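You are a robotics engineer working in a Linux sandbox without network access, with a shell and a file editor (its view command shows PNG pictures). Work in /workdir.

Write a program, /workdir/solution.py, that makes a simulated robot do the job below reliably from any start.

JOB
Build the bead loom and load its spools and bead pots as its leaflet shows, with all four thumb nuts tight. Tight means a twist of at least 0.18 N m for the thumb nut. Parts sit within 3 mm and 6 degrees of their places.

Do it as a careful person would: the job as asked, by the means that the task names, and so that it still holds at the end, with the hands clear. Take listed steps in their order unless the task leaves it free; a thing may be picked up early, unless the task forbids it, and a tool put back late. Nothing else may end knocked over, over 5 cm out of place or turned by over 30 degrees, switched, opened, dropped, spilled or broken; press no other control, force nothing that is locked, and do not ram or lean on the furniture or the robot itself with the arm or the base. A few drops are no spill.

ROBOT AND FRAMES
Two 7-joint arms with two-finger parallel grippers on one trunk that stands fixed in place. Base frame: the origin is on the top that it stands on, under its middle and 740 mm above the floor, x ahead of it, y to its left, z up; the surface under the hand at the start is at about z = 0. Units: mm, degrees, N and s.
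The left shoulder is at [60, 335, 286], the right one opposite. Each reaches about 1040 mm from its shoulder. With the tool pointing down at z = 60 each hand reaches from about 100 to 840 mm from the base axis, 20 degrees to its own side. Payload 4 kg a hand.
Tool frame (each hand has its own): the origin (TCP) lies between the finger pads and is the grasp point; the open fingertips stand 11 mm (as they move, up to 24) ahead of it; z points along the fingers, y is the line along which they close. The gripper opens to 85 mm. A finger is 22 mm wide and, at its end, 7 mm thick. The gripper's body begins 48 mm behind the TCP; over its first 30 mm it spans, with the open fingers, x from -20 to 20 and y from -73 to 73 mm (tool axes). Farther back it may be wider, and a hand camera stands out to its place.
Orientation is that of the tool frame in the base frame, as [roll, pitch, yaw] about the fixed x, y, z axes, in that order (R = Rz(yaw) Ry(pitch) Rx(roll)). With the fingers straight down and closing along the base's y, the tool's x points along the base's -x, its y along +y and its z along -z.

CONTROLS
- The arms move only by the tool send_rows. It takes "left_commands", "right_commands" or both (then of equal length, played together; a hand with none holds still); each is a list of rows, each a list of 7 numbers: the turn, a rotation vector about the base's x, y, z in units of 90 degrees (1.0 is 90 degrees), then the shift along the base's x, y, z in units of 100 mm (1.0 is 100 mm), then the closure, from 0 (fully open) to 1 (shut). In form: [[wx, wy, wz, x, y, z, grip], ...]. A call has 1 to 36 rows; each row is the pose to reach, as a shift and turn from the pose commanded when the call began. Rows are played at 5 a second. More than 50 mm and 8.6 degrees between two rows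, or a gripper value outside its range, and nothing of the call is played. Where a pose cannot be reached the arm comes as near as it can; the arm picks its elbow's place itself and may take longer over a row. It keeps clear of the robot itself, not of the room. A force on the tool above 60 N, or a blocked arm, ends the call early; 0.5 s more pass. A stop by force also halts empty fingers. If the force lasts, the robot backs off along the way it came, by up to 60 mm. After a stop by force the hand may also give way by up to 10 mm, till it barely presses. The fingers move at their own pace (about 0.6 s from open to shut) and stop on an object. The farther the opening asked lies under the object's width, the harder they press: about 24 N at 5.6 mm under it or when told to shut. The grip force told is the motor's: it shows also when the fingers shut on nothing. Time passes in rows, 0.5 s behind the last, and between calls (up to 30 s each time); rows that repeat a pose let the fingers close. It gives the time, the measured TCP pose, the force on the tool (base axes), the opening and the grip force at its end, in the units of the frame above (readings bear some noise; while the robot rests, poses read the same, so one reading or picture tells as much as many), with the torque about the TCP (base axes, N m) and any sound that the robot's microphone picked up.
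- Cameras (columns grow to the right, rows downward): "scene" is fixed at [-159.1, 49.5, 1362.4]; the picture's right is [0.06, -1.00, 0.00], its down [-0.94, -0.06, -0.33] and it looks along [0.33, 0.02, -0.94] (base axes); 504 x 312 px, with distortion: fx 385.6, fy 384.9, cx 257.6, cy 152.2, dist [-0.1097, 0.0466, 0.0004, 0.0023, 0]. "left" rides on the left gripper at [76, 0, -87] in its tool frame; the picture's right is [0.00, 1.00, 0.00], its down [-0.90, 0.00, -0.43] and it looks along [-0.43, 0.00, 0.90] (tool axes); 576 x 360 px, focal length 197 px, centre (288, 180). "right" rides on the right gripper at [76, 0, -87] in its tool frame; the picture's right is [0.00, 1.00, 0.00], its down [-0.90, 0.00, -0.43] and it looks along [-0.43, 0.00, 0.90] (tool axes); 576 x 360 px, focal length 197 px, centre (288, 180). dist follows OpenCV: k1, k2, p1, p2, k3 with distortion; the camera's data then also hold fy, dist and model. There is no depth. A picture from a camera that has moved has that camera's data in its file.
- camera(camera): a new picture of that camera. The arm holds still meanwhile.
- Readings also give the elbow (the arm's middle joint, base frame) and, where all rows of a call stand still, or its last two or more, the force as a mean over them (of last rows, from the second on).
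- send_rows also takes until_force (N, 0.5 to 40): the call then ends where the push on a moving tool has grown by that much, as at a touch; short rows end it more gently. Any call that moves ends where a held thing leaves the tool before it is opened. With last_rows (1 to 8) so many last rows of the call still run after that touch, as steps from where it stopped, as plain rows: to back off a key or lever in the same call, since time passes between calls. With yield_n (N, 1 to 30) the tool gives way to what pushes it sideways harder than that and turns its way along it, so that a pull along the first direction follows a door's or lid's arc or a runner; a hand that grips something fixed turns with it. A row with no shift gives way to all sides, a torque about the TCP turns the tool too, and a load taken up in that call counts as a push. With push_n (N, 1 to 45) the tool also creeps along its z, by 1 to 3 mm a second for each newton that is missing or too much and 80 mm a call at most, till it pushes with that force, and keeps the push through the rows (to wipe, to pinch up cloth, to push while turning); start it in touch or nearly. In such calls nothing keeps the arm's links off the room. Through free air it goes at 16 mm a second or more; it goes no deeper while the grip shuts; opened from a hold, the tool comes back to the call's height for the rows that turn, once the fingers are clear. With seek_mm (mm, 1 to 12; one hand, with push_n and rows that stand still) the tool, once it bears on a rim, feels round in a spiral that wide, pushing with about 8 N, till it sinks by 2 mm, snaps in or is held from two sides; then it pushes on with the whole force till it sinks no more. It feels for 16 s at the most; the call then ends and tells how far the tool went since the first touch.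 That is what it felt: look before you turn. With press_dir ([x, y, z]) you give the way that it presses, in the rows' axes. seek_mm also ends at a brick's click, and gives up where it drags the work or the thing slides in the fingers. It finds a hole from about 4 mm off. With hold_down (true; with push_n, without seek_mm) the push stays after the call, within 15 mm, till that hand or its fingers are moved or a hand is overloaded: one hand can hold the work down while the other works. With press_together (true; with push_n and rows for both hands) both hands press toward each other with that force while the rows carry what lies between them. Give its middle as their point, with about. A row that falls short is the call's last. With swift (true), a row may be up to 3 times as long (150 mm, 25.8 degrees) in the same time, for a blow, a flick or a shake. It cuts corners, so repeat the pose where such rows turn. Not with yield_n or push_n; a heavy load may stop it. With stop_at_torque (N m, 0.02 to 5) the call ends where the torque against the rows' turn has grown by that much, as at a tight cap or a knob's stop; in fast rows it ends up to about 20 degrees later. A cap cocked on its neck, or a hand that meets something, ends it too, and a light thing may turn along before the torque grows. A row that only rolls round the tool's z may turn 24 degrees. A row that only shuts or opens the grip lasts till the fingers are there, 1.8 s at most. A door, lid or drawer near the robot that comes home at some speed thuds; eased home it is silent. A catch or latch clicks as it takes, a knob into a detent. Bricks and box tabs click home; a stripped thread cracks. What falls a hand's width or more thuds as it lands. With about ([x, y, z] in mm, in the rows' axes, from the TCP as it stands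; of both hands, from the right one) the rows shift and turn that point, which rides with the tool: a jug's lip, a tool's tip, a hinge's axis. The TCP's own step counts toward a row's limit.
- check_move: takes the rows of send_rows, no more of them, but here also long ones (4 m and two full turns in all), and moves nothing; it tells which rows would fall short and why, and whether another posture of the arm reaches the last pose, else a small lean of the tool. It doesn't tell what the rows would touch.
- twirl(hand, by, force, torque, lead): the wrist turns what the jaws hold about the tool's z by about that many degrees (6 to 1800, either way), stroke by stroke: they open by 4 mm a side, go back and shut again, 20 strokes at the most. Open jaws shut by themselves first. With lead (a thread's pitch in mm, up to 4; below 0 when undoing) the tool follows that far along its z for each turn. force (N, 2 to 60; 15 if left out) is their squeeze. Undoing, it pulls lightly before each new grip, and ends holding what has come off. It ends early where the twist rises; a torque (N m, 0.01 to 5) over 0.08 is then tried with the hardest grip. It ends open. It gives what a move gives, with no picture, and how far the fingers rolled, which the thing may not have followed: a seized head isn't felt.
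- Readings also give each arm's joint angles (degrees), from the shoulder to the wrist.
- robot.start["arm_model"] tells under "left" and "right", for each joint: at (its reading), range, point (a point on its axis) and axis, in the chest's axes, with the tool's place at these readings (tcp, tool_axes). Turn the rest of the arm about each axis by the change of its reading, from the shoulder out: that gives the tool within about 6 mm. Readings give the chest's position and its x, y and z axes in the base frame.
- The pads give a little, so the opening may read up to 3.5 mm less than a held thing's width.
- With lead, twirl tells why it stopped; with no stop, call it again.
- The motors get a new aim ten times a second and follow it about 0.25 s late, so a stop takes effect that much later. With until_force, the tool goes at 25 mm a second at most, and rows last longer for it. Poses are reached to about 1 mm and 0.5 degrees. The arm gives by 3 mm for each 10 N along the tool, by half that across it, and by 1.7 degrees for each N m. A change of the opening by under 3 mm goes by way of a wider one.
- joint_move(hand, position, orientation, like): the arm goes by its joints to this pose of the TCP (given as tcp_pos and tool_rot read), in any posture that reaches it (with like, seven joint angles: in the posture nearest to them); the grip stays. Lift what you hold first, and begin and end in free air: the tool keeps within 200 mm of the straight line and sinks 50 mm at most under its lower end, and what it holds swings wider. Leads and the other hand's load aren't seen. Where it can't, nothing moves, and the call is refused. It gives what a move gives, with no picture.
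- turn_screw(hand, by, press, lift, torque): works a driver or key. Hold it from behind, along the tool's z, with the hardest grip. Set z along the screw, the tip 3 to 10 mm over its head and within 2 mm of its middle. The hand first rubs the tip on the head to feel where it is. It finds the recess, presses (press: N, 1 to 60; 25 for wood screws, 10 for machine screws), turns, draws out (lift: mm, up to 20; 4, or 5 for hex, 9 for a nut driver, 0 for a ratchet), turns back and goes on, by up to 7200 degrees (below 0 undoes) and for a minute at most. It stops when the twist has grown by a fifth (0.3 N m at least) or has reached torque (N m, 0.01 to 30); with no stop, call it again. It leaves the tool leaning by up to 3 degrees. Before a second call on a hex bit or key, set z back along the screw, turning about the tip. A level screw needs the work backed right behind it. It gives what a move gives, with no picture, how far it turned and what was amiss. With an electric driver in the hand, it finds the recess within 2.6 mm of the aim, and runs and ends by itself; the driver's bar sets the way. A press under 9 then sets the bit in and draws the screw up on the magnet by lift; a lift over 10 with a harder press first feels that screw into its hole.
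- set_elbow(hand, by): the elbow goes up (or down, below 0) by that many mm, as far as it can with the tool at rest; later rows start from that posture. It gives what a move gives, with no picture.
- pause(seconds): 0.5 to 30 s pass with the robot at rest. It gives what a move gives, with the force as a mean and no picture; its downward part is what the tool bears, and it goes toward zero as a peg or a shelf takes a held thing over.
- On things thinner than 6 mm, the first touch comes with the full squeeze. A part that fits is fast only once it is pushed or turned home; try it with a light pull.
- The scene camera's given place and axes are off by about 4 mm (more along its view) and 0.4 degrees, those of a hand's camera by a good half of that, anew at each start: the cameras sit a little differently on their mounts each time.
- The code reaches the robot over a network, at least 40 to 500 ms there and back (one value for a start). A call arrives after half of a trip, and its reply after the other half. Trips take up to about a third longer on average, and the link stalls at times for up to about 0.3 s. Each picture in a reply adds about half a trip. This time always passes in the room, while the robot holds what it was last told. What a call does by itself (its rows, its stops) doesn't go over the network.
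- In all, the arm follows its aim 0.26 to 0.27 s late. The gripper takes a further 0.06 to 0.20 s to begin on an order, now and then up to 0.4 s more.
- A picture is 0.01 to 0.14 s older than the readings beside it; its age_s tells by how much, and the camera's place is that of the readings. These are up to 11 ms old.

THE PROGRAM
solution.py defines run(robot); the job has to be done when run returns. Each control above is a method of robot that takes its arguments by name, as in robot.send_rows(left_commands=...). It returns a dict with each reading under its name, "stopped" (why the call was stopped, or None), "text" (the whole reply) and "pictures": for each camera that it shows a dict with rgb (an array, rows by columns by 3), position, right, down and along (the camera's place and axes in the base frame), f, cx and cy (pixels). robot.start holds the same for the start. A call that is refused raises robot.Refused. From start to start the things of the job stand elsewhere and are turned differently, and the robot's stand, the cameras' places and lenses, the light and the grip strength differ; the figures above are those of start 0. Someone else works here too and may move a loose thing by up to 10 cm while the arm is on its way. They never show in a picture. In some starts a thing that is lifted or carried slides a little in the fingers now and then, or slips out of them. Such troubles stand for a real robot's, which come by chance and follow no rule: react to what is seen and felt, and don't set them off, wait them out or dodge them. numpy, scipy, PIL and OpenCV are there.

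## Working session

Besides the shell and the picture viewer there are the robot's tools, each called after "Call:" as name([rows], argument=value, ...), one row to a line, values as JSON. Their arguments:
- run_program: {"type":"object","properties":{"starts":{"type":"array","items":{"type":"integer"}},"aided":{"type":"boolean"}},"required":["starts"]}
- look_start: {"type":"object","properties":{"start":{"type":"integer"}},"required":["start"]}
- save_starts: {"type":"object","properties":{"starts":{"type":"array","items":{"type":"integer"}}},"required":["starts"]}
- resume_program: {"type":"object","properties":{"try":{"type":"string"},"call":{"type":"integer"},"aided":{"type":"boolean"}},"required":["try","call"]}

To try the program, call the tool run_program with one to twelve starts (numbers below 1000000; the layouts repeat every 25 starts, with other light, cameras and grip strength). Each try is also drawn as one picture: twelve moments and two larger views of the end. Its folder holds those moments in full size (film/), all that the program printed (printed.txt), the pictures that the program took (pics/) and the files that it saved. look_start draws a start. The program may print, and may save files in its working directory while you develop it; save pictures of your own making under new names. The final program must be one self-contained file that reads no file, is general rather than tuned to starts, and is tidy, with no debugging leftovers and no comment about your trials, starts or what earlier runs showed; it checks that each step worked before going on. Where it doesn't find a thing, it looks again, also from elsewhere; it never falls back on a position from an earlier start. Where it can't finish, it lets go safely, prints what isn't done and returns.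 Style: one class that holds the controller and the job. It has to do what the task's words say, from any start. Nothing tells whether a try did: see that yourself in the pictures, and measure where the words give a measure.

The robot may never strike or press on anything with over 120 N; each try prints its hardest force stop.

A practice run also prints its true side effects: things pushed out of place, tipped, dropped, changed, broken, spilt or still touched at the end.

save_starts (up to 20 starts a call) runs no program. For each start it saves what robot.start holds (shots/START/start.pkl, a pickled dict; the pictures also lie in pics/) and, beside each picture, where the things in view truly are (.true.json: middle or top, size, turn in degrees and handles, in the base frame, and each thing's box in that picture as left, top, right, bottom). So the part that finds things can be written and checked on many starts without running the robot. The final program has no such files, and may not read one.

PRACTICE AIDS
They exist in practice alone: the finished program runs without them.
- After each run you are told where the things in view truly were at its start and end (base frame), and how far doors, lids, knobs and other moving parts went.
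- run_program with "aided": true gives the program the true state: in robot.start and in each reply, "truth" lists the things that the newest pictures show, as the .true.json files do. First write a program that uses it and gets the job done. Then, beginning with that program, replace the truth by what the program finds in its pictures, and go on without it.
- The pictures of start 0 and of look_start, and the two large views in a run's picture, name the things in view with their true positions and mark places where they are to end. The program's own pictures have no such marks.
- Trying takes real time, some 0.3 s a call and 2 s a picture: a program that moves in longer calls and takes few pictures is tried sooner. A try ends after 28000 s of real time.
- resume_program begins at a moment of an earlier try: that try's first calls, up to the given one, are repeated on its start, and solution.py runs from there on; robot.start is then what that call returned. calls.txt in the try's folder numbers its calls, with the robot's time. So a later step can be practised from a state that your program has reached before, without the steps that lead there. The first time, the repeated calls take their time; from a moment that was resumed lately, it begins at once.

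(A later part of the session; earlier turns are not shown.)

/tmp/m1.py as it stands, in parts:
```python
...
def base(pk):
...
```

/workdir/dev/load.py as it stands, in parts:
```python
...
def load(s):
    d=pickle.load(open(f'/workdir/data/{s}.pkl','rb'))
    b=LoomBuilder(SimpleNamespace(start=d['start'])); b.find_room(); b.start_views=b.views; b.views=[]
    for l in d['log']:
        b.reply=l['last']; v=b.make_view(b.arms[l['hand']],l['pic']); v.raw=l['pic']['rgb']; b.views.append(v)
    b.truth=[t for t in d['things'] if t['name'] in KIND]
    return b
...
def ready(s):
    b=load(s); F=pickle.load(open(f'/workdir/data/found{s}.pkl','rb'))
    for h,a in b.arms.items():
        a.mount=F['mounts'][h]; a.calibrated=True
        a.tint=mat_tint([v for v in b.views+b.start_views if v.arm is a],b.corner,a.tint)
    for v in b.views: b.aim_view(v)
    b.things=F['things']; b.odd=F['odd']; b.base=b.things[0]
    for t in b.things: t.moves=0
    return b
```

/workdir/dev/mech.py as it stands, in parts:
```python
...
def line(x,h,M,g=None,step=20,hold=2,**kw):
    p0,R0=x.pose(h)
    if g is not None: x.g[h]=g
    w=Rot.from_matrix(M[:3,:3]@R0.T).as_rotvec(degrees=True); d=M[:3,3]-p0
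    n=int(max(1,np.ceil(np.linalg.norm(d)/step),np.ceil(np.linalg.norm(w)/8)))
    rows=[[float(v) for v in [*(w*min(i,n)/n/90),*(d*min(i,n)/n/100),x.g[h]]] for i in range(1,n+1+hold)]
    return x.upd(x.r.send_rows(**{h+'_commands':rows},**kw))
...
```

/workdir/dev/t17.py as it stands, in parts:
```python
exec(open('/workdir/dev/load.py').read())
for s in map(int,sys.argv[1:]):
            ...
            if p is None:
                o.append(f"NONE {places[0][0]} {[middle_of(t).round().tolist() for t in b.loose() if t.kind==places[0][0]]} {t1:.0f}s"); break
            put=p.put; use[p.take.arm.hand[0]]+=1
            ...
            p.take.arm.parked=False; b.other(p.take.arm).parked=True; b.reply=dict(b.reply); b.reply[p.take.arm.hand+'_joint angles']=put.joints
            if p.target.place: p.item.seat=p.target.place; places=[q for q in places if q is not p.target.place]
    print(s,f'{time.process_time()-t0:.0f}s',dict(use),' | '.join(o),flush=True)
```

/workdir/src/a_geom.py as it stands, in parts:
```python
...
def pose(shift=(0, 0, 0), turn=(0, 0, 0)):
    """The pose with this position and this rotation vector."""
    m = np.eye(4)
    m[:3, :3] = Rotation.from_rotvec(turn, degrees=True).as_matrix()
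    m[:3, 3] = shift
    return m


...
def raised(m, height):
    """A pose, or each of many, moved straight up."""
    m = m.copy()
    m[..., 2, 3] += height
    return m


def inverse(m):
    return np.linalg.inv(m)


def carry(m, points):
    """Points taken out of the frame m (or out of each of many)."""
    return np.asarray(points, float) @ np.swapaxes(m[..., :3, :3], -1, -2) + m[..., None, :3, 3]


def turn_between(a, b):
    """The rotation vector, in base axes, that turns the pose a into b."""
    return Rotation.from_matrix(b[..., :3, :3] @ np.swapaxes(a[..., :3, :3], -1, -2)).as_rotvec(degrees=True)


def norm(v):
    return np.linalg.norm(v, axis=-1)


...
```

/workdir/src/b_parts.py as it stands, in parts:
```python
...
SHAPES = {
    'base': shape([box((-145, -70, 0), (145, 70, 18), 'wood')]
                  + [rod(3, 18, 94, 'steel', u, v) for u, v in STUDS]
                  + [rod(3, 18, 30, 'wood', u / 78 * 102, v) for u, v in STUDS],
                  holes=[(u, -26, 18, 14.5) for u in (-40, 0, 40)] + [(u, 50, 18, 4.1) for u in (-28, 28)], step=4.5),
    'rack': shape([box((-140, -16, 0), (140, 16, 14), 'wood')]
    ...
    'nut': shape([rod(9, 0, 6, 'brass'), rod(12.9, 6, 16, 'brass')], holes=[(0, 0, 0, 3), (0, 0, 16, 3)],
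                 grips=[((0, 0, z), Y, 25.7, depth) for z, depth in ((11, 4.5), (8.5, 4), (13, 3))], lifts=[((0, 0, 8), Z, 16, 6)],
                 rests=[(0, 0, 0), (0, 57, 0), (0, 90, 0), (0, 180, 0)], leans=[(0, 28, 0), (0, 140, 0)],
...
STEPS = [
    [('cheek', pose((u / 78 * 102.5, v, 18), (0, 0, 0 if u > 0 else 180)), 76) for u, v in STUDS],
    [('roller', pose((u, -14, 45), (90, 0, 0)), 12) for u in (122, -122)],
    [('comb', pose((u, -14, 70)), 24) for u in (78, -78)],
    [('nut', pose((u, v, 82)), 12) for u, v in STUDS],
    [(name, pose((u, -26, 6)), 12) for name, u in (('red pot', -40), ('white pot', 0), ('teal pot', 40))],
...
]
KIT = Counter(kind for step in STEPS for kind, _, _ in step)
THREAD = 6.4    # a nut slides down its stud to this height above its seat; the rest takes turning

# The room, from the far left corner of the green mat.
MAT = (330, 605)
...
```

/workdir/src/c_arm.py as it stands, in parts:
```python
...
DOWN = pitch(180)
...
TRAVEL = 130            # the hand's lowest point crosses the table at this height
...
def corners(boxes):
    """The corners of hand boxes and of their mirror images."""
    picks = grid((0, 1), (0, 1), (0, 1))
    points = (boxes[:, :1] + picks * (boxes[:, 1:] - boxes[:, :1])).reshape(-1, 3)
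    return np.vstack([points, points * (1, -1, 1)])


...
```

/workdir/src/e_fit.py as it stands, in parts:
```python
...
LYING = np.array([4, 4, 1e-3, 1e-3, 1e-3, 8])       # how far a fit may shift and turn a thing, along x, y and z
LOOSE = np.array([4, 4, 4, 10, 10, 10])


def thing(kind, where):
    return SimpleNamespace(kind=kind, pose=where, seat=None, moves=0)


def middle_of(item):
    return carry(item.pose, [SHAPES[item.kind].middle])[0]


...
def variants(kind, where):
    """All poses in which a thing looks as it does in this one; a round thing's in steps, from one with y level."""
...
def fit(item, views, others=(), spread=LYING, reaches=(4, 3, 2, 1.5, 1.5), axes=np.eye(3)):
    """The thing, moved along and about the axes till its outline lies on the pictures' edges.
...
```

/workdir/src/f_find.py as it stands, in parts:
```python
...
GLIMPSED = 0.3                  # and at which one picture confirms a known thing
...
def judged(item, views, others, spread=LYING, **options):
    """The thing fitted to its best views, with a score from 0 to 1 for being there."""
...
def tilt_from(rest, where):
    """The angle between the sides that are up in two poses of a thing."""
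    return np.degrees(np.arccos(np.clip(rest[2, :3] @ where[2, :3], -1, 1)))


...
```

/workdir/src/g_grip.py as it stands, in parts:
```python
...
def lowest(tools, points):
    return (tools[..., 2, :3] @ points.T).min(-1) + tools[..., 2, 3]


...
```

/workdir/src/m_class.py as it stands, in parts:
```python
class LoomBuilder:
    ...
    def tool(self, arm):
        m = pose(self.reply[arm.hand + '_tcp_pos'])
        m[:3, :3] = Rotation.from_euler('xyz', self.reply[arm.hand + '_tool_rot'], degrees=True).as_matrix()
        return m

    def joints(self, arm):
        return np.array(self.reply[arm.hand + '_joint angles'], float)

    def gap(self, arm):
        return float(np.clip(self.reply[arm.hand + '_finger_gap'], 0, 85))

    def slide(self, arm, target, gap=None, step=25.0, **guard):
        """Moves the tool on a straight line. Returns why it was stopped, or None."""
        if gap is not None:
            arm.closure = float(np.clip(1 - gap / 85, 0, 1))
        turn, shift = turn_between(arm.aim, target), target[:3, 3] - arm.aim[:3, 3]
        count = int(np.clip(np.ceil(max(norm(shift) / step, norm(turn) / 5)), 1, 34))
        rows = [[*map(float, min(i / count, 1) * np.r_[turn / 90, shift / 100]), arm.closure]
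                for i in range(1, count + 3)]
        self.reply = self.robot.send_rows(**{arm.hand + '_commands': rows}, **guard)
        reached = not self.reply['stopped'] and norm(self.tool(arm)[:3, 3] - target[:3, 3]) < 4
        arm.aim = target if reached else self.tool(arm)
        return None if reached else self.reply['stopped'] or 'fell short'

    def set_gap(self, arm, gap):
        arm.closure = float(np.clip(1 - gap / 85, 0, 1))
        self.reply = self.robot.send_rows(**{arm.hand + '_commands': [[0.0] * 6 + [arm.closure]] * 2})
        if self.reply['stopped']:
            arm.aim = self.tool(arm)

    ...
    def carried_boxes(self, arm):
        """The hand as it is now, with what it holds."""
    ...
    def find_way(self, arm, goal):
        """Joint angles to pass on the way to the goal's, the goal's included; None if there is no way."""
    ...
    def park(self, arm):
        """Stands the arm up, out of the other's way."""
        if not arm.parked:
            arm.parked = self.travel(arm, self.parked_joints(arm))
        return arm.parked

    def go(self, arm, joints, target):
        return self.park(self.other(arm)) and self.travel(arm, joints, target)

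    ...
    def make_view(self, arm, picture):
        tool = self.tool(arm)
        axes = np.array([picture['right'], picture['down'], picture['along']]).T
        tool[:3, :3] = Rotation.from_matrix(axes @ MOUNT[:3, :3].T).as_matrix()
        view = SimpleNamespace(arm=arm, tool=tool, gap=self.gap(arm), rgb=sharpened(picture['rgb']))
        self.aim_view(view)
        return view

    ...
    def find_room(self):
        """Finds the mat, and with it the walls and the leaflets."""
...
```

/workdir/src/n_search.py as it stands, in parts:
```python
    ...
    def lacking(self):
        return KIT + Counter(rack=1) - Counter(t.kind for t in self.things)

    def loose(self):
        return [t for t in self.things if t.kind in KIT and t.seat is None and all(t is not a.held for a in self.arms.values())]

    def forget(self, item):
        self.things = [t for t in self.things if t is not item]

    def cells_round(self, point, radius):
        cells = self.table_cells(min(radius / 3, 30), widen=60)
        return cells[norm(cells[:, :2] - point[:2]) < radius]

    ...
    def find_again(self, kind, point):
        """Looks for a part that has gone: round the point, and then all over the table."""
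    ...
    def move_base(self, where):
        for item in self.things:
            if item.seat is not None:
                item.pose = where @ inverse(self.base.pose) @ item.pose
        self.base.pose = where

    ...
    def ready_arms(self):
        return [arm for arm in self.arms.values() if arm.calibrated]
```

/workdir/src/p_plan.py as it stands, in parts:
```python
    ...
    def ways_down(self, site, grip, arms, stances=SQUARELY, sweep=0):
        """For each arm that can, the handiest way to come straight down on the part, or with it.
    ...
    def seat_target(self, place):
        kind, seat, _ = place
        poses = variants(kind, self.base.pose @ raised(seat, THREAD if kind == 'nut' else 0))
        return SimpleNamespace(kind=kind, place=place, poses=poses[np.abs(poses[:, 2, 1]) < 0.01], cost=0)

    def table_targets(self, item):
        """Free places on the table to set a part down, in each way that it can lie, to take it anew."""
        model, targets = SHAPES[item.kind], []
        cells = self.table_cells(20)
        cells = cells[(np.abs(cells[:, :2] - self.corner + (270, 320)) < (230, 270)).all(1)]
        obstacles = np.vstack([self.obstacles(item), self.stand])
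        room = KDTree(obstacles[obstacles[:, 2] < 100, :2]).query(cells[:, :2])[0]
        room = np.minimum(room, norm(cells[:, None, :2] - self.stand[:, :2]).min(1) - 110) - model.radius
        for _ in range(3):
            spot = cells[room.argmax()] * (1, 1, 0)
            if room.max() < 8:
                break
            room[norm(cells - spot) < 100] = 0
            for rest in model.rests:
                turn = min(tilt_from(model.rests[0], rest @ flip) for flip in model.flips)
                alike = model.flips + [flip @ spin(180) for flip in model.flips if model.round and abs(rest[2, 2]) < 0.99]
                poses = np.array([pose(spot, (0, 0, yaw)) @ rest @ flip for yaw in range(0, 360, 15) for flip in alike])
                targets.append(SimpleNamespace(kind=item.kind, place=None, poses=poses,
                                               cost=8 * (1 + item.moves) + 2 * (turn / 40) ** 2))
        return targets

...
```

```bash
cd /workdir; python3 - <<'E'
def sub(f,a,b):
    s=open(f).read(); assert s.count(a)==1,(f,a,s.count(a)); open(f,'w').write(s.replace(a,b))
sub('/workdir/src/b_parts.py',"((11, 4.5), (8.5, 4), (13, 3))","((11, 4.5), (8.5, 3), (13, 3))")
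f='/workdir/src/p_plan.py'
sub(f,"cells = cells[(np.abs(cells[:, :2] - self.corner + (270, 320)) < (230, 270)).all(1)]","cells = cells[(np.abs(cells[:, :2] - self.corner + (220, 330)) < (180, 270)).all(1)]")
sub(f,"for rest in model.rests:","for rest, drop in product(model.rests, (0, 3)):")
sub(f,"pose(spot, (0, 0, yaw)) @ rest","pose(spot + drop * Z, (0, 0, yaw)) @ rest")
sub(f,"cost=8 * (1 + item.moves) + 2 * (turn / 40) ** 2","cost=8 * (1 + item.moves) + 2 * (turn / 40) ** 2 + 2 * drop")
f='/workdir/src/m_class.py'
s=open(f).read(); i=s.index('    def slide'); j=s.index('    def set_gap')
s=s[:i]+'''    def rows_to(self, arm, target, step):
        turn, shift = turn_between(arm.aim, target), target[:3, 3] - arm.aim[:3, 3]
        count = int(np.clip(np.ceil(max(norm(shift) / step, norm(turn) / 5)), 1, 34))
        return {arm.hand + '_commands': [[*map(float, min(i / count, 1) * np.r_[turn / 90, shift / 100]), arm.closure]
                                         for i in range(1, count + 2)]}

    def can_slide(self, arm, target):
        return 'fall short' not in self.robot.check_move(**self.rows_to(arm, target, 25))['text']

    def slide(self, arm, target, step=25.0, **guard):
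        """Moves the tool on a straight line. Returns whether it got there."""
        self.reply = self.robot.send_rows(**self.rows_to(arm, target, step), **guard)
        reached = not self.reply['stopped'] and norm(self.tool(arm)[:3, 3] - target[:3, 3]) < 5
        arm.aim = target if reached else self.tool(arm)
        return reached

    def creep(self, arm, target, force=5):
        """Slides slowly, and stops at a touch."""
        return self.slide(arm, target, step=5, until_force=force)

    def settle(self, arm, target, tolerance=0.6):
        """Takes out what the joints' friction has left between the tool and its target."""
        for _ in range(3):
            miss = target[:3, 3] - self.tool(arm)[:3, 3]
            if norm(miss * (1, 1, 0.7)) < tolerance:
                break
            if not self.creep(arm, pose(0.7 * miss) @ arm.aim):
                break
        arm.aim = pose(target[:3, 3] - arm.aim[:3, 3]) @ arm.aim

    def rise(self, arm):
        """Lifts the hand, and what it holds, straight up to where it can travel."""
        for _ in range(2):
            height = TRAVEL - lowest(self.tool(arm), corners(self.carried_boxes(arm)))
            if height < 10 or self.slide(arm, raised(arm.aim, height)):
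                break

'''+s[j:]
open(f,'w').write(s)
sub('/workdir/src/e_fit.py',"""LOOSE = np.array([4, 4, 4, 10, 10, 10])
""","""LOOSE = np.array([4, 4, 4, 10, 10, 10])
PINCHED = np.array([2, 0.3, 2, 0.5, 4, 0.5])         # along the tool's axes, between the fingers
FIXED = np.array([0.3, 0.3, 0.3, 0.5, 0.5, 0.5])
""")
sub('/workdir/src/b_parts.py',"""KIT = Counter""","""STEPS = [[SimpleNamespace(kind=kind, seat=seat, depth=depth) for kind, seat, depth in step] for step in STEPS]
KIT = Counter""")
sub('/workdir/src/b_parts.py',"KIT = Counter(kind for step in STEPS for kind, _, _ in step)","KIT = Counter(place.kind for step in STEPS for place in step)")
sub('/workdir/src/b_parts.py',"(u, v, 82)), 12)","(u, v, 82)), 5.6)")
sub('/workdir/src/p_plan.py',"""        kind, seat, _ = place
        poses = variants(kind, self.base.pose @ raised(seat, THREAD if kind == 'nut' else 0))
        return SimpleNamespace(kind=kind, place=place,""","""        poses = variants(place.kind, self.base.pose @ raised(place.seat, THREAD * (place.kind == 'nut')))
        return SimpleNamespace(kind=place.kind, place=place,""")
sub('/workdir/src/e_fit.py',"pose=where, seat=None, moves=0)","pose=where, place=None, moves=0, misses=0, turned=0.0, tight=False)")
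f='/workdir/src/n_search.py'
sub(f,"t.seat is None","t.place is None"); sub(f,"item.seat is not None","item.place")
sub('/workdir/dev/t17.py',"p.item.seat=p","p.item.place=p")
s=open('/workdir/dev/t17.py').read().replace("places[0][0]","places[0].kind"); open('/workdir/dev/t17.py','w').write(s)
sub('/workdir/dev/load.py',"t.moves=0","t.moves=0; t.place=None; t.misses=0")
E
cat > src/r_job.py <<'E'

    # ------------------------------------------------------------ handling parts

    def come_over(self, way):
        """Takes the hand over the way's tool pose. Returns whether it can go down from there."""
        arm = way.arm
        if self.go(arm, way.joints, way.top) and self.can_slide(arm, way.tool):
            return True
        self.failures.append((arm, way.tool))
        return False

    def back_out(self, way, item):
        """Leaves a part that couldn't be taken, and looks at its surroundings anew."""
        self.failures.append((way.arm, way.tool))
        self.rise(way.arm)
        self.search(self.cells_round(middle_of(item), 110))

    def pick_up(self, item, grip, way):
        """Takes hold of a loose part and lifts it. Returns whether the hand has it."""
        arm = way.arm
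        if not self.come_over(way):
            return False
        self.set_gap(arm, way.gap)
        if not self.creep(arm, raised(way.tool, max(70 - way.floor, 45))):
            self.back_out(way, item)
            return False
        seen = judged(item, [self.snap(arm)], self.things)
        held_point = carry(inverse(item.pose) @ way.tool, [grip.held])
        strayed = norm(carry(seen.pose, held_point) - carry(item.pose, held_point))[0]
        if (seen.score < GLIMPSED or strayed > 2) and item.misses < 1:
            item.misses += 1
            self.rise(arm)
            self.search(self.cells_round(middle_of(item), 130 if seen.score < GLIMPSED else 50))
            return False
        item.misses = 0
        if not self.creep(arm, raised(way.tool, 4)):
            self.back_out(way, item)
            return False
        self.settle(arm, raised(way.tool, 4), 0.9)
        self.creep(arm, way.tool)
        self.set_gap(arm, 0)
        if not -4 < self.gap(arm) - grip.width < 2:
            self.set_gap(arm, way.gap)
            self.back_out(way, item)
            return False
        miss = carry(inverse(self.tool(arm)) @ way.tool, [grip.held])[0] - grip.held
        item.grip, item.width = pose(miss * (1, 0, 1)) @ inverse(grip.tool), self.gap(arm)
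        arm.held = item
        if not self.creep(arm, raised(arm.aim, 20), force=15) and self.gap(arm) > 2:
            arm.held = None
            self.set_gap(arm, way.gap)
            self.back_out(way, item)
            return False
        self.rise(arm)
        return self.still_holds(arm)

    def still_holds(self, arm):
        """Whether the hand still has its part. One that has slipped out is looked for."""
        if arm.held and self.gap(arm) < 2:
            item, point = arm.held, self.tool(arm)[:3, 3]
            arm.held = None
            self.forget(item)
            self.rise(arm)
            self.find_again(item.kind, point)
        return arm.held is not None

    def sight_held(self, arm, view, spread=PINCHED):
        """Corrects how the part sits in the fingers, if the view shows that it has slid."""
        item, axes = arm.held, view.tool[:3, :3]
        still = fit(thing(item.kind, view.tool @ item.grip), [view], (), FIXED, (2, 1.5), axes)
        slid = max((fit(thing(item.kind, view.tool @ pose(shift) @ item.grip), [view], (), spread, (5, 3, 2, 1.5), axes)
                    for shift in ((0, 0, 0), (0, 0, 4), (3, 0, 0), (-3, 0, 0))), key=lambda t: t.support)
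        if slid.support > still.support + 0.1:
            item.grip = inverse(view.tool) @ slid.pose
        item.pose = view.tool @ item.grip

    def insert(self, arm, place, seat):
        """Lowers the held part into its seat on the base, by sight and by touch. Returns whether it went in."""
        item = arm.held

        def tool_at(height):
            return raised(self.base.pose @ seat @ inverse(item.grip), height)

        def height():
            return self.tool(arm)[2, 3] - tool_at(0)[2, 3]

        for attempt in range(4):
            if not self.creep(arm, tool_at(place.depth + 9)):
                self.slide(arm, raised(arm.aim, 9))
            if not self.still_holds(arm):
                return False
            view = self.snap(arm)
            self.sight_held(arm, view)
            self.sight_base([view], search=False)
            if self.creep(arm, tool_at(place.depth + 3)):
                self.settle(arm, tool_at(place.depth + 3))
                self.creep(arm, tool_at(-3), force=6)
            if attempt and height() > place.depth - 3 and self.gap(arm) > 2:
                self.reply = self.robot.send_rows(**self.rows_to(arm, arm.aim, 5), push_n=8, seek_mm=5, press_dir=[0, 0, -1])
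                arm.aim = self.tool(arm)
            if 2.5 < height() < place.depth - 3 and self.gap(arm) > 2:
                self.creep(arm, raised(arm.aim, -2 - height()), force=10)
            if height() < min(place.depth, 12) - 3 and self.gap(arm) > 2:
                return True
            self.slide(arm, raised(arm.aim, place.depth + 6 - height()))
        return False

    def let_go(self, way):
        """Opens the hand and draws it up. Returns a view of what it has left."""
        arm = way.arm
        arm.held.pose, arm.held = self.tool(arm) @ arm.held.grip, None
        self.set_gap(arm, way.gap)
        self.creep(arm, raised(arm.aim, 45), force=10)
        view = self.snap(arm)
        self.rise(arm)
        return view

    def seat_part(self, arm, grip, place):
        """Puts the held part in its place. The hand still holds it if that couldn't be done."""
        item = arm.held
        for _ in range(4):
            way = self.ways_down(self.site(item, self.seat_target(place).poses), grip, [arm]).get(arm.hand)
            if way is None:
                return
            seat, before = inverse(self.base.pose) @ way.tool @ inverse(grip.tool), self.base.pose
            arrived = self.come_over(way)
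            if not self.still_holds(arm) or abs(self.gap(arm) - item.width) > 3:
                return
            if arrived:
                item.pose = self.tool(arm) @ item.grip
                if self.sight_base([self.snap(arm)]) and norm(carry(self.base.pose - before, seat[None, :3, 3]))[0] < 8:
                    break
        else:
            return
        if not self.still_holds(arm) or not self.insert(arm, place, self.on_pin(place, seat)):
            self.failures.append((arm, way.tool))
            self.rise(arm)
            return
        view = self.let_go(way)
        item.pose = self.base.pose @ seat
        self.sight_base([view], search=False)
        item.pose = self.base.pose @ seat
        seen = judged(item, [view], self.things)
        if seen.score > GLIMPSED and self.sits_in(seen, place):
            item.pose, item.place = seen.pose, place
        else:
            self.search(self.cells_round(middle_of(item), 70))

    def on_pin(self, place, seat):
        """A spool's seat, moved to where its pin was seen to stand."""
        for pin in self.things:
            if pin.kind == 'pin' and pin.place and norm((pin.place.seat - place.seat)[:2, 3]) < 1:
                return pose(0.7 * (inverse(self.base.pose) @ pin.pose - place.seat)[:3, 3] * (1, 1, 0)) @ seat
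        return seat

    def sits_in(self, item, place):
        """Whether a part is in this place; a nut may still have to be run down."""
        poses = variants(place.kind, self.base.pose @ place.seat)
        miss = (carry(item.pose, [SHAPES[item.kind].middle]) - carry(poses[0], [SHAPES[item.kind].middle]))[0]
        if item.kind == 'nut' and not item.tight:
            miss[2] -= np.clip(miss[2], 0, THREAD)
        if SHAPES[item.kind].round:
            turn = np.degrees(np.arccos(np.clip(poses[:, :3, 2] @ item.pose[:3, 2], -1, 1)))
        else:
            turn = norm(turn_between(poses, item.pose))
        return item.kind == place.kind and norm(miss) < 2.5 and turn.min() < 5.5

    def set_down(self, arm, grip, target=None):
        """Sets the held part down on the table: at the target, or else at any free place."""
        item = arm.held
        item.moves += 1
        for target in [target] * bool(target) + sorted(self.table_targets(item), key=lambda t: t.cost):
            way = self.ways_down(self.site(item, target.poses), grip, [arm]).get(arm.hand)
            arrived = way and self.come_over(way)
            if not self.still_holds(arm):
                return
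            if arrived:
                self.creep(arm, raised(way.tool, 4), force=3)
                if not self.reply['stopped']:
                    self.creep(arm, raised(way.tool, -1), force=3)
                if self.still_holds(arm):
                    self.let_go(way)
                    self.search(self.cells_round(middle_of(item), 50))
                return

    def carry_out(self, plan):
        arm = plan.take.arm
        if self.pick_up(plan.item, plan.grip, plan.take):
            if plan.target.place:
                self.seat_part(arm, plan.grip, plan.target.place)
            if self.still_holds(arm):
                self.set_down(arm, plan.grip, None if plan.target.place else plan.target)

    def tighten(self, nut):
        """Runs a nut down its stud until the twist is felt, twice over."""
        grip = SimpleNamespace(tool=pose((0, 0, 31.2)) @ DOWN, held=np.zeros(3), width=25.7)
        stops = 0
        for _ in range(8):
            site = self.site(nut, self.seat_target(nut.place).poses)
            ways = self.ways_down(site, grip, self.ready_arms(), [(15, 0, 0, 0)], sweep=150)
            if not ways:
                return
            way = min(ways.values(), key=lambda w: w.cost)
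            arm, before = way.arm, self.base.pose
            if not self.come_over(way):
                continue
            self.set_gap(arm, way.gap)
            if not self.sight_base([self.snap(arm)]) or norm(carry(self.base.pose - before, nut.place.seat[None, :3, 3]))[0] > 8:
                continue
            down = self.base.pose @ inverse(before) @ raised(way.tool, -min(nut.turned / 360, THREAD - 0.6))
            if self.creep(arm, raised(down, 2)):
                self.settle(arm, down)
                for _ in range(2):
                    self.reply = self.robot.twirl(hand=arm.hand, by=float(np.clip(2400 - nut.turned, 360, 1260)),
                                                  force=15, torque=TWIST, lead=float(nut.turned < 360 * (THREAD - 1)))
                    nut.turned += self.reply['fingers rolled']
                    if 'twist' not in (self.reply['stopped'] or ''):
                        break
                    stops += 1
                arm.aim = self.tool(arm)
                self.set_gap(arm, way.gap)
            self.creep(arm, raised(arm.aim, 20), force=10)
            self.rise(arm)
            nut.pose = self.base.pose @ raised(nut.place.seat, max(THREAD - nut.turned / 360, 0))
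            if stops > 1:
                nut.tight = True
                return

    # ------------------------------------------------------------ the job

    def open_places(self, step):
        """The step's places that are still empty. A part that is found sitting in one counts as put there."""
        for place in step:
            for item in self.loose():
                if all(t.place is not place for t in self.things) and self.sits_in(item, place):
                    item.place = place
        return [place for place in step if all(t.place is not place for t in self.things)]

    def slack_nuts(self):
        return [t for t in self.things if t.kind == 'nut' and t.place and not t.tight]

    def do_step(self, step):
        """Fills the places of one of the leaflet's steps. Returns whether all are filled."""
        for _ in range(6 + 4 * len(step)):
            places = self.open_places(step)
            for nut in self.slack_nuts():
                self.tighten(nut)
            if not places or any(arm.held for arm in self.arms.values()):
                break
            plan = self.plan(places)
            if plan:
                self.carry_out(plan)
            elif not self.find_again(places[0].kind, middle_of(self.base)):
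                break
        return not self.open_places(step) and not self.slack_nuts()

    def build(self):
        """Does the job as far as it can be done, and returns what is left."""
        if not self.find_room() or not self.find_kit():
            return ["the loom's base wasn't found"]
        all(self.do_step(step) for step in STEPS)
        return ([f'a {place.kind} is not in its place' for step in STEPS for place in self.open_places(step)]
                + ['a thumb nut is not tight' for _ in self.slack_nuts()])

    def finish(self):
        """Lets go of anything still held, close above whatever is under it, and stands the arms up."""
        for arm in self.arms.values():
            if arm.held:
                self.creep(arm, raised(arm.aim, 1 - lowest(self.tool(arm), corners(self.carried_boxes(arm)))), force=3)
                self.set_gap(arm, arm.held.width + 12)
                arm.held = None
            if self.corner is not None:
                self.rise(arm)
                self.park(arm)
E
python3 - <<'E'
def sub(f,a,b):
    s=open(f).read(); assert s.count(a)==1,(f,a,s.count(a)); open(f,'w').write(s.replace(a,b))
sub('/workdir/src/b_parts.py',"the rest takes turning\n","the rest takes turning\nTWIST = 0.25    # N m, well over the 0.18 that count as tight\n")
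E
cat > dev/job_tail.py <<'E'


def run(robot):
    import pickle, time, traceback
    np.set_printoptions(precision=1, suppress=True, linewidth=200)
    log, lines = [], []
    R = lambda v, n=1: np.round(np.asarray(v, float), n).tolist()
    def say(*a):
        lines.append(f"{b.reply['clock']:.0f} " + ' '.join(str(x) for x in a)); open('trace.txt', 'a').write(lines[-1] + '\n')
    def desc(t): return f"{t.kind}{R(middle_of(t),0)}t{tilt_from(SHAPES[t.kind].rests[0], t.pose):.0f}"
    class B(LoomBuilder):
        def snap(self, arm):
            o = self.robot.camera(camera=arm.hand); p = dict(o['pictures'][arm.hand]); view = self.make_view(arm, p)
            p['rgb'] = cv2.imencode('.png', p['rgb'])[1]
            log.append(dict(hand=arm.hand, pic=p, why=traceback.extract_stack()[-2].name, clock=self.reply['clock'], mount=arm.mount, tint=arm.tint, corner=self.corner,
                            last={k: v for k, v in self.reply.items() if k not in ('pictures', 'truth', 'text')}, truth=o.get('truth'),
                            things=[dict(kind=t.kind, pose=t.pose, seated=bool(t.place), held=t is arm.held, grip=getattr(t, 'grip', None)) for t in self.things]))
            view.n = len(log) - 1
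            return view
        def find_kit(self):
            r = super().find_kit(); say('kit', r, self.corner, len(self.views), dict(self.lacking()), [a.hand for a in self.ready_arms()], f'cpu {time.process_time():.0f}'); return r
        def plan(self, places):
            t = time.process_time(); p = super().plan(places); tl = lambda T: np.degrees(np.arccos(min(1, -T[2, 2])))
            say('PLAN', places[0].kind + ' NONE' if p is None else f"{desc(p.item)} {p.take.arm.hand} c{p.cost:.0f}=g{p.grip.cost}+{p.take.cost:.0f}+{p.put.cost:.0f} t{tl(p.take.tool):.0f}/{tl(p.put.tool):.0f} gap{p.take.gap:.0f} {'seat' + str(R(p.target.place.seat[:2,3],0)) if p.target.place else 'STAGE'}", f'{time.process_time()-t:.0f}s'); return p
        def slide(self, arm, target, step=25.0, **g):
            r = super().slide(arm, target, step, **g); who = [f.name for f in traceback.extract_stack()[-4:-1] if f.name not in ('creep', 'slide')][-1]
            if not r or who == 'insert': say('  slide', who, r, (self.reply['stopped'] or '')[27:62], 'miss', R((self.tool(arm) - target)[:3, 3]), 'F', self.reply[arm.hand + '_wrist_force'], 'gap', self.gap(arm))
            return r
        def travel(self, arm, joints, target=None):
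            r = super().travel(arm, joints, target)
            if not r: say('  TRAVEL FAILED', arm.hand, R(self.joints(arm), 0), R(joints, 0), self.reply['stopped'], 'way', self.find_way(arm, joints) is not None)
            return r
        def can_slide(self, arm, target):
            r = super().can_slide(arm, target)
            if not r: say('  CANNOT SLIDE', self.robot.check_move(**self.rows_to(arm, target, 25))['text'][:200])
            return r
        def pick_up(self, item, grip, way):
            r = super().pick_up(item, grip, way); say('  picked' if r else '  PICK FAILED', self.gap(way.arm), R((item.grip @ grip.tool)[:3, 3]) if r else ''); return r
        def sight_held(self, arm, view, *a):
            g = arm.held.grip; super().sight_held(arm, view, *a); m = SHAPES[arm.held.kind].middle
            if g is not arm.held.grip: say('  HELD slid', view.n, R(carry(arm.held.grip, [m])[0] - carry(g, [m])[0]), R(turn_between(g, arm.held.grip)))
        def sight_base(self, views, search=True):
            p = self.base.pose; r = super().sight_base(views, search)
            if not r or norm((self.base.pose - p)[:3, 3]) > 0.6: say('  base', r, R((self.base.pose - p)[:2, 3]), R(turn_between(p, self.base.pose)[2], 2))
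            return r
        def search(self, cells, *a, **k):
            before = {id(t): (t, desc(t)) for t in self.things}; n = len(log); r = super().search(cells, *a, **k); after = {id(t): (t, desc(t)) for t in self.things}
            say('  SEARCH', R(cells.mean(0)[:2], 0) if len(cells) else None, len(cells), f'views {n}-{len(log)-1}', 'gone', [d for i, (t, d) in before.items() if i not in after], 'new', [d + f' {t.score:.2f}' for i, (t, d) in after.items() if i not in before],
                'moved', [before[i][1] + '>' + d for i, (t, d) in after.items() if i in before and before[i][1] != d and not t.place and t is not self.base]); return r
        def insert(self, arm, place, seat):
            r = super().insert(arm, place, seat); say('  inserted' if r else '  INSERT FAILED'); return r
        def tighten(self, nut):
            super().tighten(nut); say('  tight' if nut.tight else '  NOT TIGHT', nut.turned)
    plain_judged = judged
    def traced(item, views, *a, **k):
        r = plain_judged(item, views, *a, **k); who = traceback.extract_stack()[-2].name
        if who in ('pick_up', 'seat_part') or (who == 'sight_base' and r.score < 0.45):
            say('  seen', who, getattr(views[0], 'n', None), f'{r.score:.2f}={r.support:.2f}x{r.colour:.2f} n{r.seen}', R(middle_of(r) - middle_of(item)), R(turn_between(item.pose, r.pose)[2]))
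        return r
    globals()['judged'] = traced
    class Spy:
        def __getattr__(s, name): return getattr(robot, name)
        def twirl(s, **k):
            o = robot.twirl(**k); h = k['hand']; say('  twirl', h, k['by'], o['fingers rolled'], o['strokes'], (o['stopped'] or '')[:60], 'from', R(b.reply[h + '_tcp_pos']), R(b.reply[h + '_tool_rot'], 0), R(b.reply[h + '_joint angles'][6], 0), 'to', o[h + '_tcp_pos'], R(o[h + '_tool_rot'], 0)); return o
        def send_rows(s, **k):
            o = robot.send_rows(**k)
            if 'seek_mm' in k: say('  SEEK', [l[:200] for l in o['text'].split('\n') if not l.startswith(('left_', 'right_', 'chest', 'clock', 'stops so'))])
            return o
    b = B(Spy())
    try:
        left = b.build()
        b.finish()
        print('LEFT', left)
    except Exception:
        print(traceback.format_exc()[-900:])
    print(f'cpu {time.process_time():.0f}', dict(Counter(w for l in lines for w in ('TRAVEL FAILED', 'PICK FAILED', 'INSERT FAILED', 'SEARCH', 'STAGE', 'SEEK', 'HELD', 'left the tool', 'CANNOT') if w in l)))
    pickle.dump(dict(log=log, arm_model=robot.start['arm_model'], things=[dict(kind=t.kind, pose=t.pose, seated=bool(t.place)) for t in b.things]), open('log.pkl', 'wb'))
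E
bash dev/build.sh dev/job_tail.py; python3 dev/t17.py 14
```

```text
1909 /workdir/solution.py
14 43s {'r': 17, 'l': 5} cheek[85, -63, 26] r c9=g1+3+5 t30/30 2s | nut[269, 234, 8] r c63=g7+7+0 t7/0 STAGE 5s | nut[320, -171, 8] l c47=g2+10+3 t60/30 STAGE 9s | nut[340, 346, 16] r c34=g0+5+2 t21/18 STAGE 1s | nut[340, 346, 12] r c8=g0+3+5 t17/45 1s
```

```bash
cd /workdir && ls -la . src dev && wc -l src/*.py && cat dev/build.sh dev/job_tail.py
```

```text
.:
total 144
drwxr-xr-x 11 agent agent   4096 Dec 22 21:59 .
drwxr-xr-x 22 root  root    4096 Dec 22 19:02 ..
drwxr-xr-x  2 agent agent   4096 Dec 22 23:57 __pycache__
drwxr-xr-x  2 agent agent   4096 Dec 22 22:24 data
drwxr-xr-x  2 agent agent   4096 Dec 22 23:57 dev
drwxr-xr-x  2 agent agent   4096 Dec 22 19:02 pics
drwxr-xr-x 42 agent agent   4096 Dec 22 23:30 runs
drwxr-xr-x 30 agent agent   4096 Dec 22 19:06 shots
-rw-r--r--  1 agent agent 101456 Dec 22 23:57 solution.py
drwxr-xr-x  2 agent agent   4096 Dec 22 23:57 src
drwxr-xr-x  3 agent agent   4096 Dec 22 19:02 start0
drwxr-xr-x  2 agent agent   4096 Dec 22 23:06 v

dev:
total 208
drwxr-xr-x  2 agent agent 4096 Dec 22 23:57 .
drwxr-xr-x 11 agent agent 4096 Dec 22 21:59 ..
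-rw-r--r--  1 agent agent  763 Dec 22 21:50 allparts.py
-rw-r--r--  1 agent agent 1418 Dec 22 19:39 am1.py
-rwxr-xr-x  1 agent agent  167 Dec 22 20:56 build.sh
-rw-r--r--  1 agent agent 1083 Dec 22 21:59 collate.py
-rw-r--r--  1 agent agent 1009 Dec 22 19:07 e1.py
-rw-r--r--  1 agent agent 1818 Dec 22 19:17 e2.py
-rw-r--r--  1 agent agent 1021 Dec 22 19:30 e3.py
-rw-r--r--  1 agent agent 1034 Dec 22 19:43 e4.py
-rw-r--r--  1 agent agent  993 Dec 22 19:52 e5.py
-rw-r--r--  1 agent agent  312 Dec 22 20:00 e6.py
-rw-r--r--  1 agent agent  953 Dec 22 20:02 e7.py
-rw-r--r--  1 agent agent 2017 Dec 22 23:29 e8.py
-rw-r--r--  1 agent agent  696 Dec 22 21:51 fake.py
-rw-r--r--  1 agent agent 6285 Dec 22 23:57 job_tail.py
-rw-r--r--  1 agent agent 1421 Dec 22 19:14 kin0.py
-rw-r--r--  1 agent agent 1199 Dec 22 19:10 leaf.py
-rw-r--r--  1 agent agent 1570 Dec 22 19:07 lib0.py
-rw-r--r--  1 agent agent 2470 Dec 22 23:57 load.py
-rw-r--r--  1 agent agent 6646 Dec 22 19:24 meas.py
-rw-r--r--  1 agent agent 2405 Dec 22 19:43 mech.py
-rwxr-xr-x  1 agent agent  221 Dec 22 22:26 par.sh
-rw-r--r--  1 agent agent  974 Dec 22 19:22 rect.py
-rw-r--r--  1 agent agent  373 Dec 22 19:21 sheet.py
-rw-r--r--  1 agent agent  955 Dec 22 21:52 survey_tail.py
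-rw-r--r--  1 agent agent  132 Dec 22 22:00 t1.py
-rw-r--r--  1 agent agent 1628 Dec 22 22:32 t10.py
-rw-r--r--  1 agent agent  793 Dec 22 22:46 t11.py
-rw-r--r--  1 agent agent  671 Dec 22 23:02 t12.py
-rw-r--r--  1 agent agent  813 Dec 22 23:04 t13.py
-rw-r--r--  1 agent agent 1823 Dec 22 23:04 t14.py
-rw-r--r--  1 agent agent  838 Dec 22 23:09 t15.py
-rw-r--r--  1 agent agent  612 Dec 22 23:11 t16.py
-rw-r--r--  1 agent agent 1409 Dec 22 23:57 t17.py
-rw-r--r--  1 agent agent 1895 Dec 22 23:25 t18.py
-rw-r--r--  1 agent agent  990 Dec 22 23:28 t19.py
-rw-r--r--  1 agent agent 1034 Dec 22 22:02 t2.py
-rw-r--r--  1 agent agent  334 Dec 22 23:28 t20.py
-rw-r--r--  1 agent agent  795 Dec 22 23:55 t21.py
-rw-r--r--  1 agent agent 2736 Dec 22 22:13 t3.py
-rw-r--r--  1 agent agent  972 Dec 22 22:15 t4.py
-rw-r--r--  1 agent agent 1171 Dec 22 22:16 t5.py
-rw-r--r--  1 agent agent 1607 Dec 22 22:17 t6.py
-rw-r--r--  1 agent agent  744 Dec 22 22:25 t7.py
-rw-r--r--  1 agent agent  514 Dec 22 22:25 t8.py
-rw-r--r--  1 agent agent 1060 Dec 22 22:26 t9.py
-rw-r--r--  1 agent agent  638 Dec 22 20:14 t_mat.py
-rw-r--r--  1 agent agent  790 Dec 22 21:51 t_survey.py
-rw-r--r--  1 agent agent  877 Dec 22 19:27 x1.pkl

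src:
total 124
drwxr-xr-x  2 agent agent  4096 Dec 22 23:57 .
drwxr-xr-x 11 agent agent  4096 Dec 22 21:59 ..
-rw-r--r--  1 agent agent  5836 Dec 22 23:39 a_geom.py
-rw-r--r--  1 agent agent  7378 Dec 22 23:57 b_parts.py
-rw-r--r--  1 agent agent  7069 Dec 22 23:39 c_arm.py
-rw-r--r--  1 agent agent  4654 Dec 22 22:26 d_view.py
-rw-r--r--  1 agent agent  8509 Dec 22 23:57 e_fit.py
-rw-r--r--  1 agent agent 12061 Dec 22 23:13 f_find.py
-rw-r--r--  1 agent agent  4397 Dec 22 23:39 g_grip.py
-rw-r--r--  1 agent agent 16247 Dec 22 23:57 m_class.py
-rw-r--r--  1 agent agent  6813 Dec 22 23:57 n_search.py
-rw-r--r--  1 agent agent  9161 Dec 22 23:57 p_plan.py
-rw-r--r--  1 agent agent 13046 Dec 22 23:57 r_job.py
  154 src/a_geom.py
  119 src/b_parts.py
  134 src/c_arm.py
   98 src/d_view.py
  165 src/e_fit.py
  229 src/f_find.py
   75 src/g_grip.py
  311 src/m_class.py
  135 src/n_search.py
  138 src/p_plan.py
  274 src/r_job.py
 1832 total
#!/bin/bash
# usage: build.sh tail.py
cat /workdir/src/[a-y]_*.py "$1" > /workdir/solution.py
python3 -m py_compile /workdir/solution.py && wc -l /workdir/solution.py


def run(robot):
    import pickle, time, traceback
    np.set_printoptions(precision=1, suppress=True, linewidth=200)
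    log, lines = [], []
    R = lambda v, n=1: np.round(np.asarray(v, float), n).tolist()
    def say(*a):
        lines.append(f"{b.reply['clock']:.0f} " + ' '.join(str(x) for x in a)); open('trace.txt', 'a').write(lines[-1] + '\n')
    def desc(t): return f"{t.kind}{R(middle_of(t),0)}t{tilt_from(SHAPES[t.kind].rests[0], t.pose):.0f}"
    class B(LoomBuilder):
        def snap(self, arm):
            o = self.robot.camera(camera=arm.hand); p = dict(o['pictures'][arm.hand]); view = self.make_view(arm, p)
            p['rgb'] = cv2.imencode('.png', p['rgb'])[1]
            log.append(dict(hand=arm.hand, pic=p, why=traceback.extract_stack()[-2].name, clock=self.reply['clock'], mount=arm.mount, tint=arm.tint, corner=self.corner,
                            last={k: v for k, v in self.reply.items() if k not in ('pictures', 'truth', 'text')}, truth=o.get('truth'),
                            things=[dict(kind=t.kind, pose=t.pose, seated=bool(t.place), held=t is arm.held, grip=getattr(t, 'grip', None)) for t in self.things]))
            view.n = len(log) - 1
            return view
        def find_kit(self):
            r = super().find_kit(); say('kit', r, self.corner, len(self.views), dict(self.lacking()), [a.hand for a in self.ready_arms()], f'cpu {time.process_time():.0f}'); return r
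        def plan(self, places):
            t = time.process_time(); p = super().plan(places); tl = lambda T: np.degrees(np.arccos(min(1, -T[2, 2])))
            say('PLAN', places[0].kind + ' NONE' if p is None else f"{desc(p.item)} {p.take.arm.hand} c{p.cost:.0f}=g{p.grip.cost}+{p.take.cost:.0f}+{p.put.cost:.0f} t{tl(p.take.tool):.0f}/{tl(p.put.tool):.0f} gap{p.take.gap:.0f} {'seat' + str(R(p.target.place.seat[:2,3],0)) if p.target.place else 'STAGE'}", f'{time.process_time()-t:.0f}s'); return p
        def slide(self, arm, target, step=25.0, **g):
            r = super().slide(arm, target, step, **g); who = [f.name for f in traceback.extract_stack()[-4:-1] if f.name not in ('creep', 'slide')][-1]
            if not r or who == 'insert': say('  slide', who, r, (self.reply['stopped'] or '')[27:62], 'miss', R((self.tool(arm) - target)[:3, 3]), 'F', self.reply[arm.hand + '_wrist_force'], 'gap', self.gap(arm))
            return r
        def travel(self, arm, joints, target=None):
            r = super().travel(arm, joints, target)
            if not r: say('  TRAVEL FAILED', arm.hand, R(self.joints(arm), 0), R(joints, 0), self.reply['stopped'], 'way', self.find_way(arm, joints) is not None)
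            return r
        def can_slide(self, arm, target):
            r = super().can_slide(arm, target)
            if not r: say('  CANNOT SLIDE', self.robot.check_move(**self.rows_to(arm, target, 25))['text'][:200])
            return r
        def pick_up(self, item, grip, way):
            r = super().pick_up(item, grip, way); say('  picked' if r else '  PICK FAILED', self.gap(way.arm), R((item.grip @ grip.tool)[:3, 3]) if r else ''); return r
        def sight_held(self, arm, view, *a):
            g = arm.held.grip; super().sight_held(arm, view, *a); m = SHAPES[arm.held.kind].middle
            if g is not arm.held.grip: say('  HELD slid', view.n, R(carry(arm.held.grip, [m])[0] - carry(g, [m])[0]), R(turn_between(g, arm.held.grip)))
        def sight_base(self, views, search=True):
            p = self.base.pose; r = super().sight_base(views, search)
            if not r or norm((self.base.pose - p)[:3, 3]) > 0.6: say('  base', r, R((self.base.pose - p)[:2, 3]), R(turn_between(p, self.base.pose)[2], 2))
            return r
        def search(self, cells, *a, **k):
            before = {id(t): (t, desc(t)) for t in self.things}; n = len(log); r = super().search(cells, *a, **k); after = {id(t): (t, desc(t)) for t in self.things}
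            say('  SEARCH', R(cells.mean(0)[:2], 0) if len(cells) else None, len(cells), f'views {n}-{len(log)-1}', 'gone', [d for i, (t, d) in before.items() if i not in after], 'new', [d + f' {t.score:.2f}' for i, (t, d) in after.items() if i not in before],
                'moved', [before[i][1] + '>' + d for i, (t, d) in after.items() if i in before and before[i][1] != d and not t.place and t is not self.base]); return r
        def insert(self, arm, place, seat):
            r = super().insert(arm, place, seat); say('  inserted' if r else '  INSERT FAILED'); return r
        def tighten(self, nut):
            super().tighten(nut); say('  tight' if nut.tight else '  NOT TIGHT', nut.turned)
    plain_judged = judged
    def traced(item, views, *a, **k):
        r = plain_judged(item, views, *a, **k); who = traceback.extract_stack()[-2].name
        if who in ('pick_up', 'seat_part') or (who == 'sight_base' and r.score < 0.45):
            say('  seen', who, getattr(views[0], 'n', None), f'{r.score:.2f}={r.support:.2f}x{r.colour:.2f} n{r.seen}', R(middle_of(r) - middle_of(item)), R(turn_between(item.pose, r.pose)[2]))
        return r
    globals()['judged'] = traced
    class Spy:
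        def __getattr__(s, name): return getattr(robot, name)
        def twirl(s, **k):
            o = robot.twirl(**k); h = k['hand']; say('  twirl', h, k['by'], o['fingers rolled'], o['strokes'], (o['stopped'] or '')[:60], 'from', R(b.reply[h + '_tcp_pos']), R(b.reply[h + '_tool_rot'], 0), R(b.reply[h + '_joint angles'][6], 0), 'to', o[h + '_tcp_pos'], R(o[h + '_tool_rot'], 0)); return o
        def send_rows(s, **k):
            o = robot.send_rows(**k)
            if 'seek_mm' in k: say('  SEEK', [l[:200] for l in o['text'].split('\n') if not l.startswith(('left_', 'right_', 'chest', 'clock', 'stops so'))])
            return o
    b = B(Spy())
    try:
        left = b.build()
        b.finish()
        print('LEFT', left)
    except Exception:
        print(traceback.format_exc()[-900:])
    print(f'cpu {time.process_time():.0f}', dict(Counter(w for l in lines for w in ('TRAVEL FAILED', 'PICK FAILED', 'INSERT FAILED', 'SEARCH', 'STAGE', 'SEEK', 'HELD', 'left the tool', 'CANNOT') if w in l)))
    pickle.dump(dict(log=log, arm_model=robot.start['arm_model'], things=[dict(kind=t.kind, pose=t.pose, seated=bool(t.place)) for t in b.things]), open('log.pkl', 'wb'))
```

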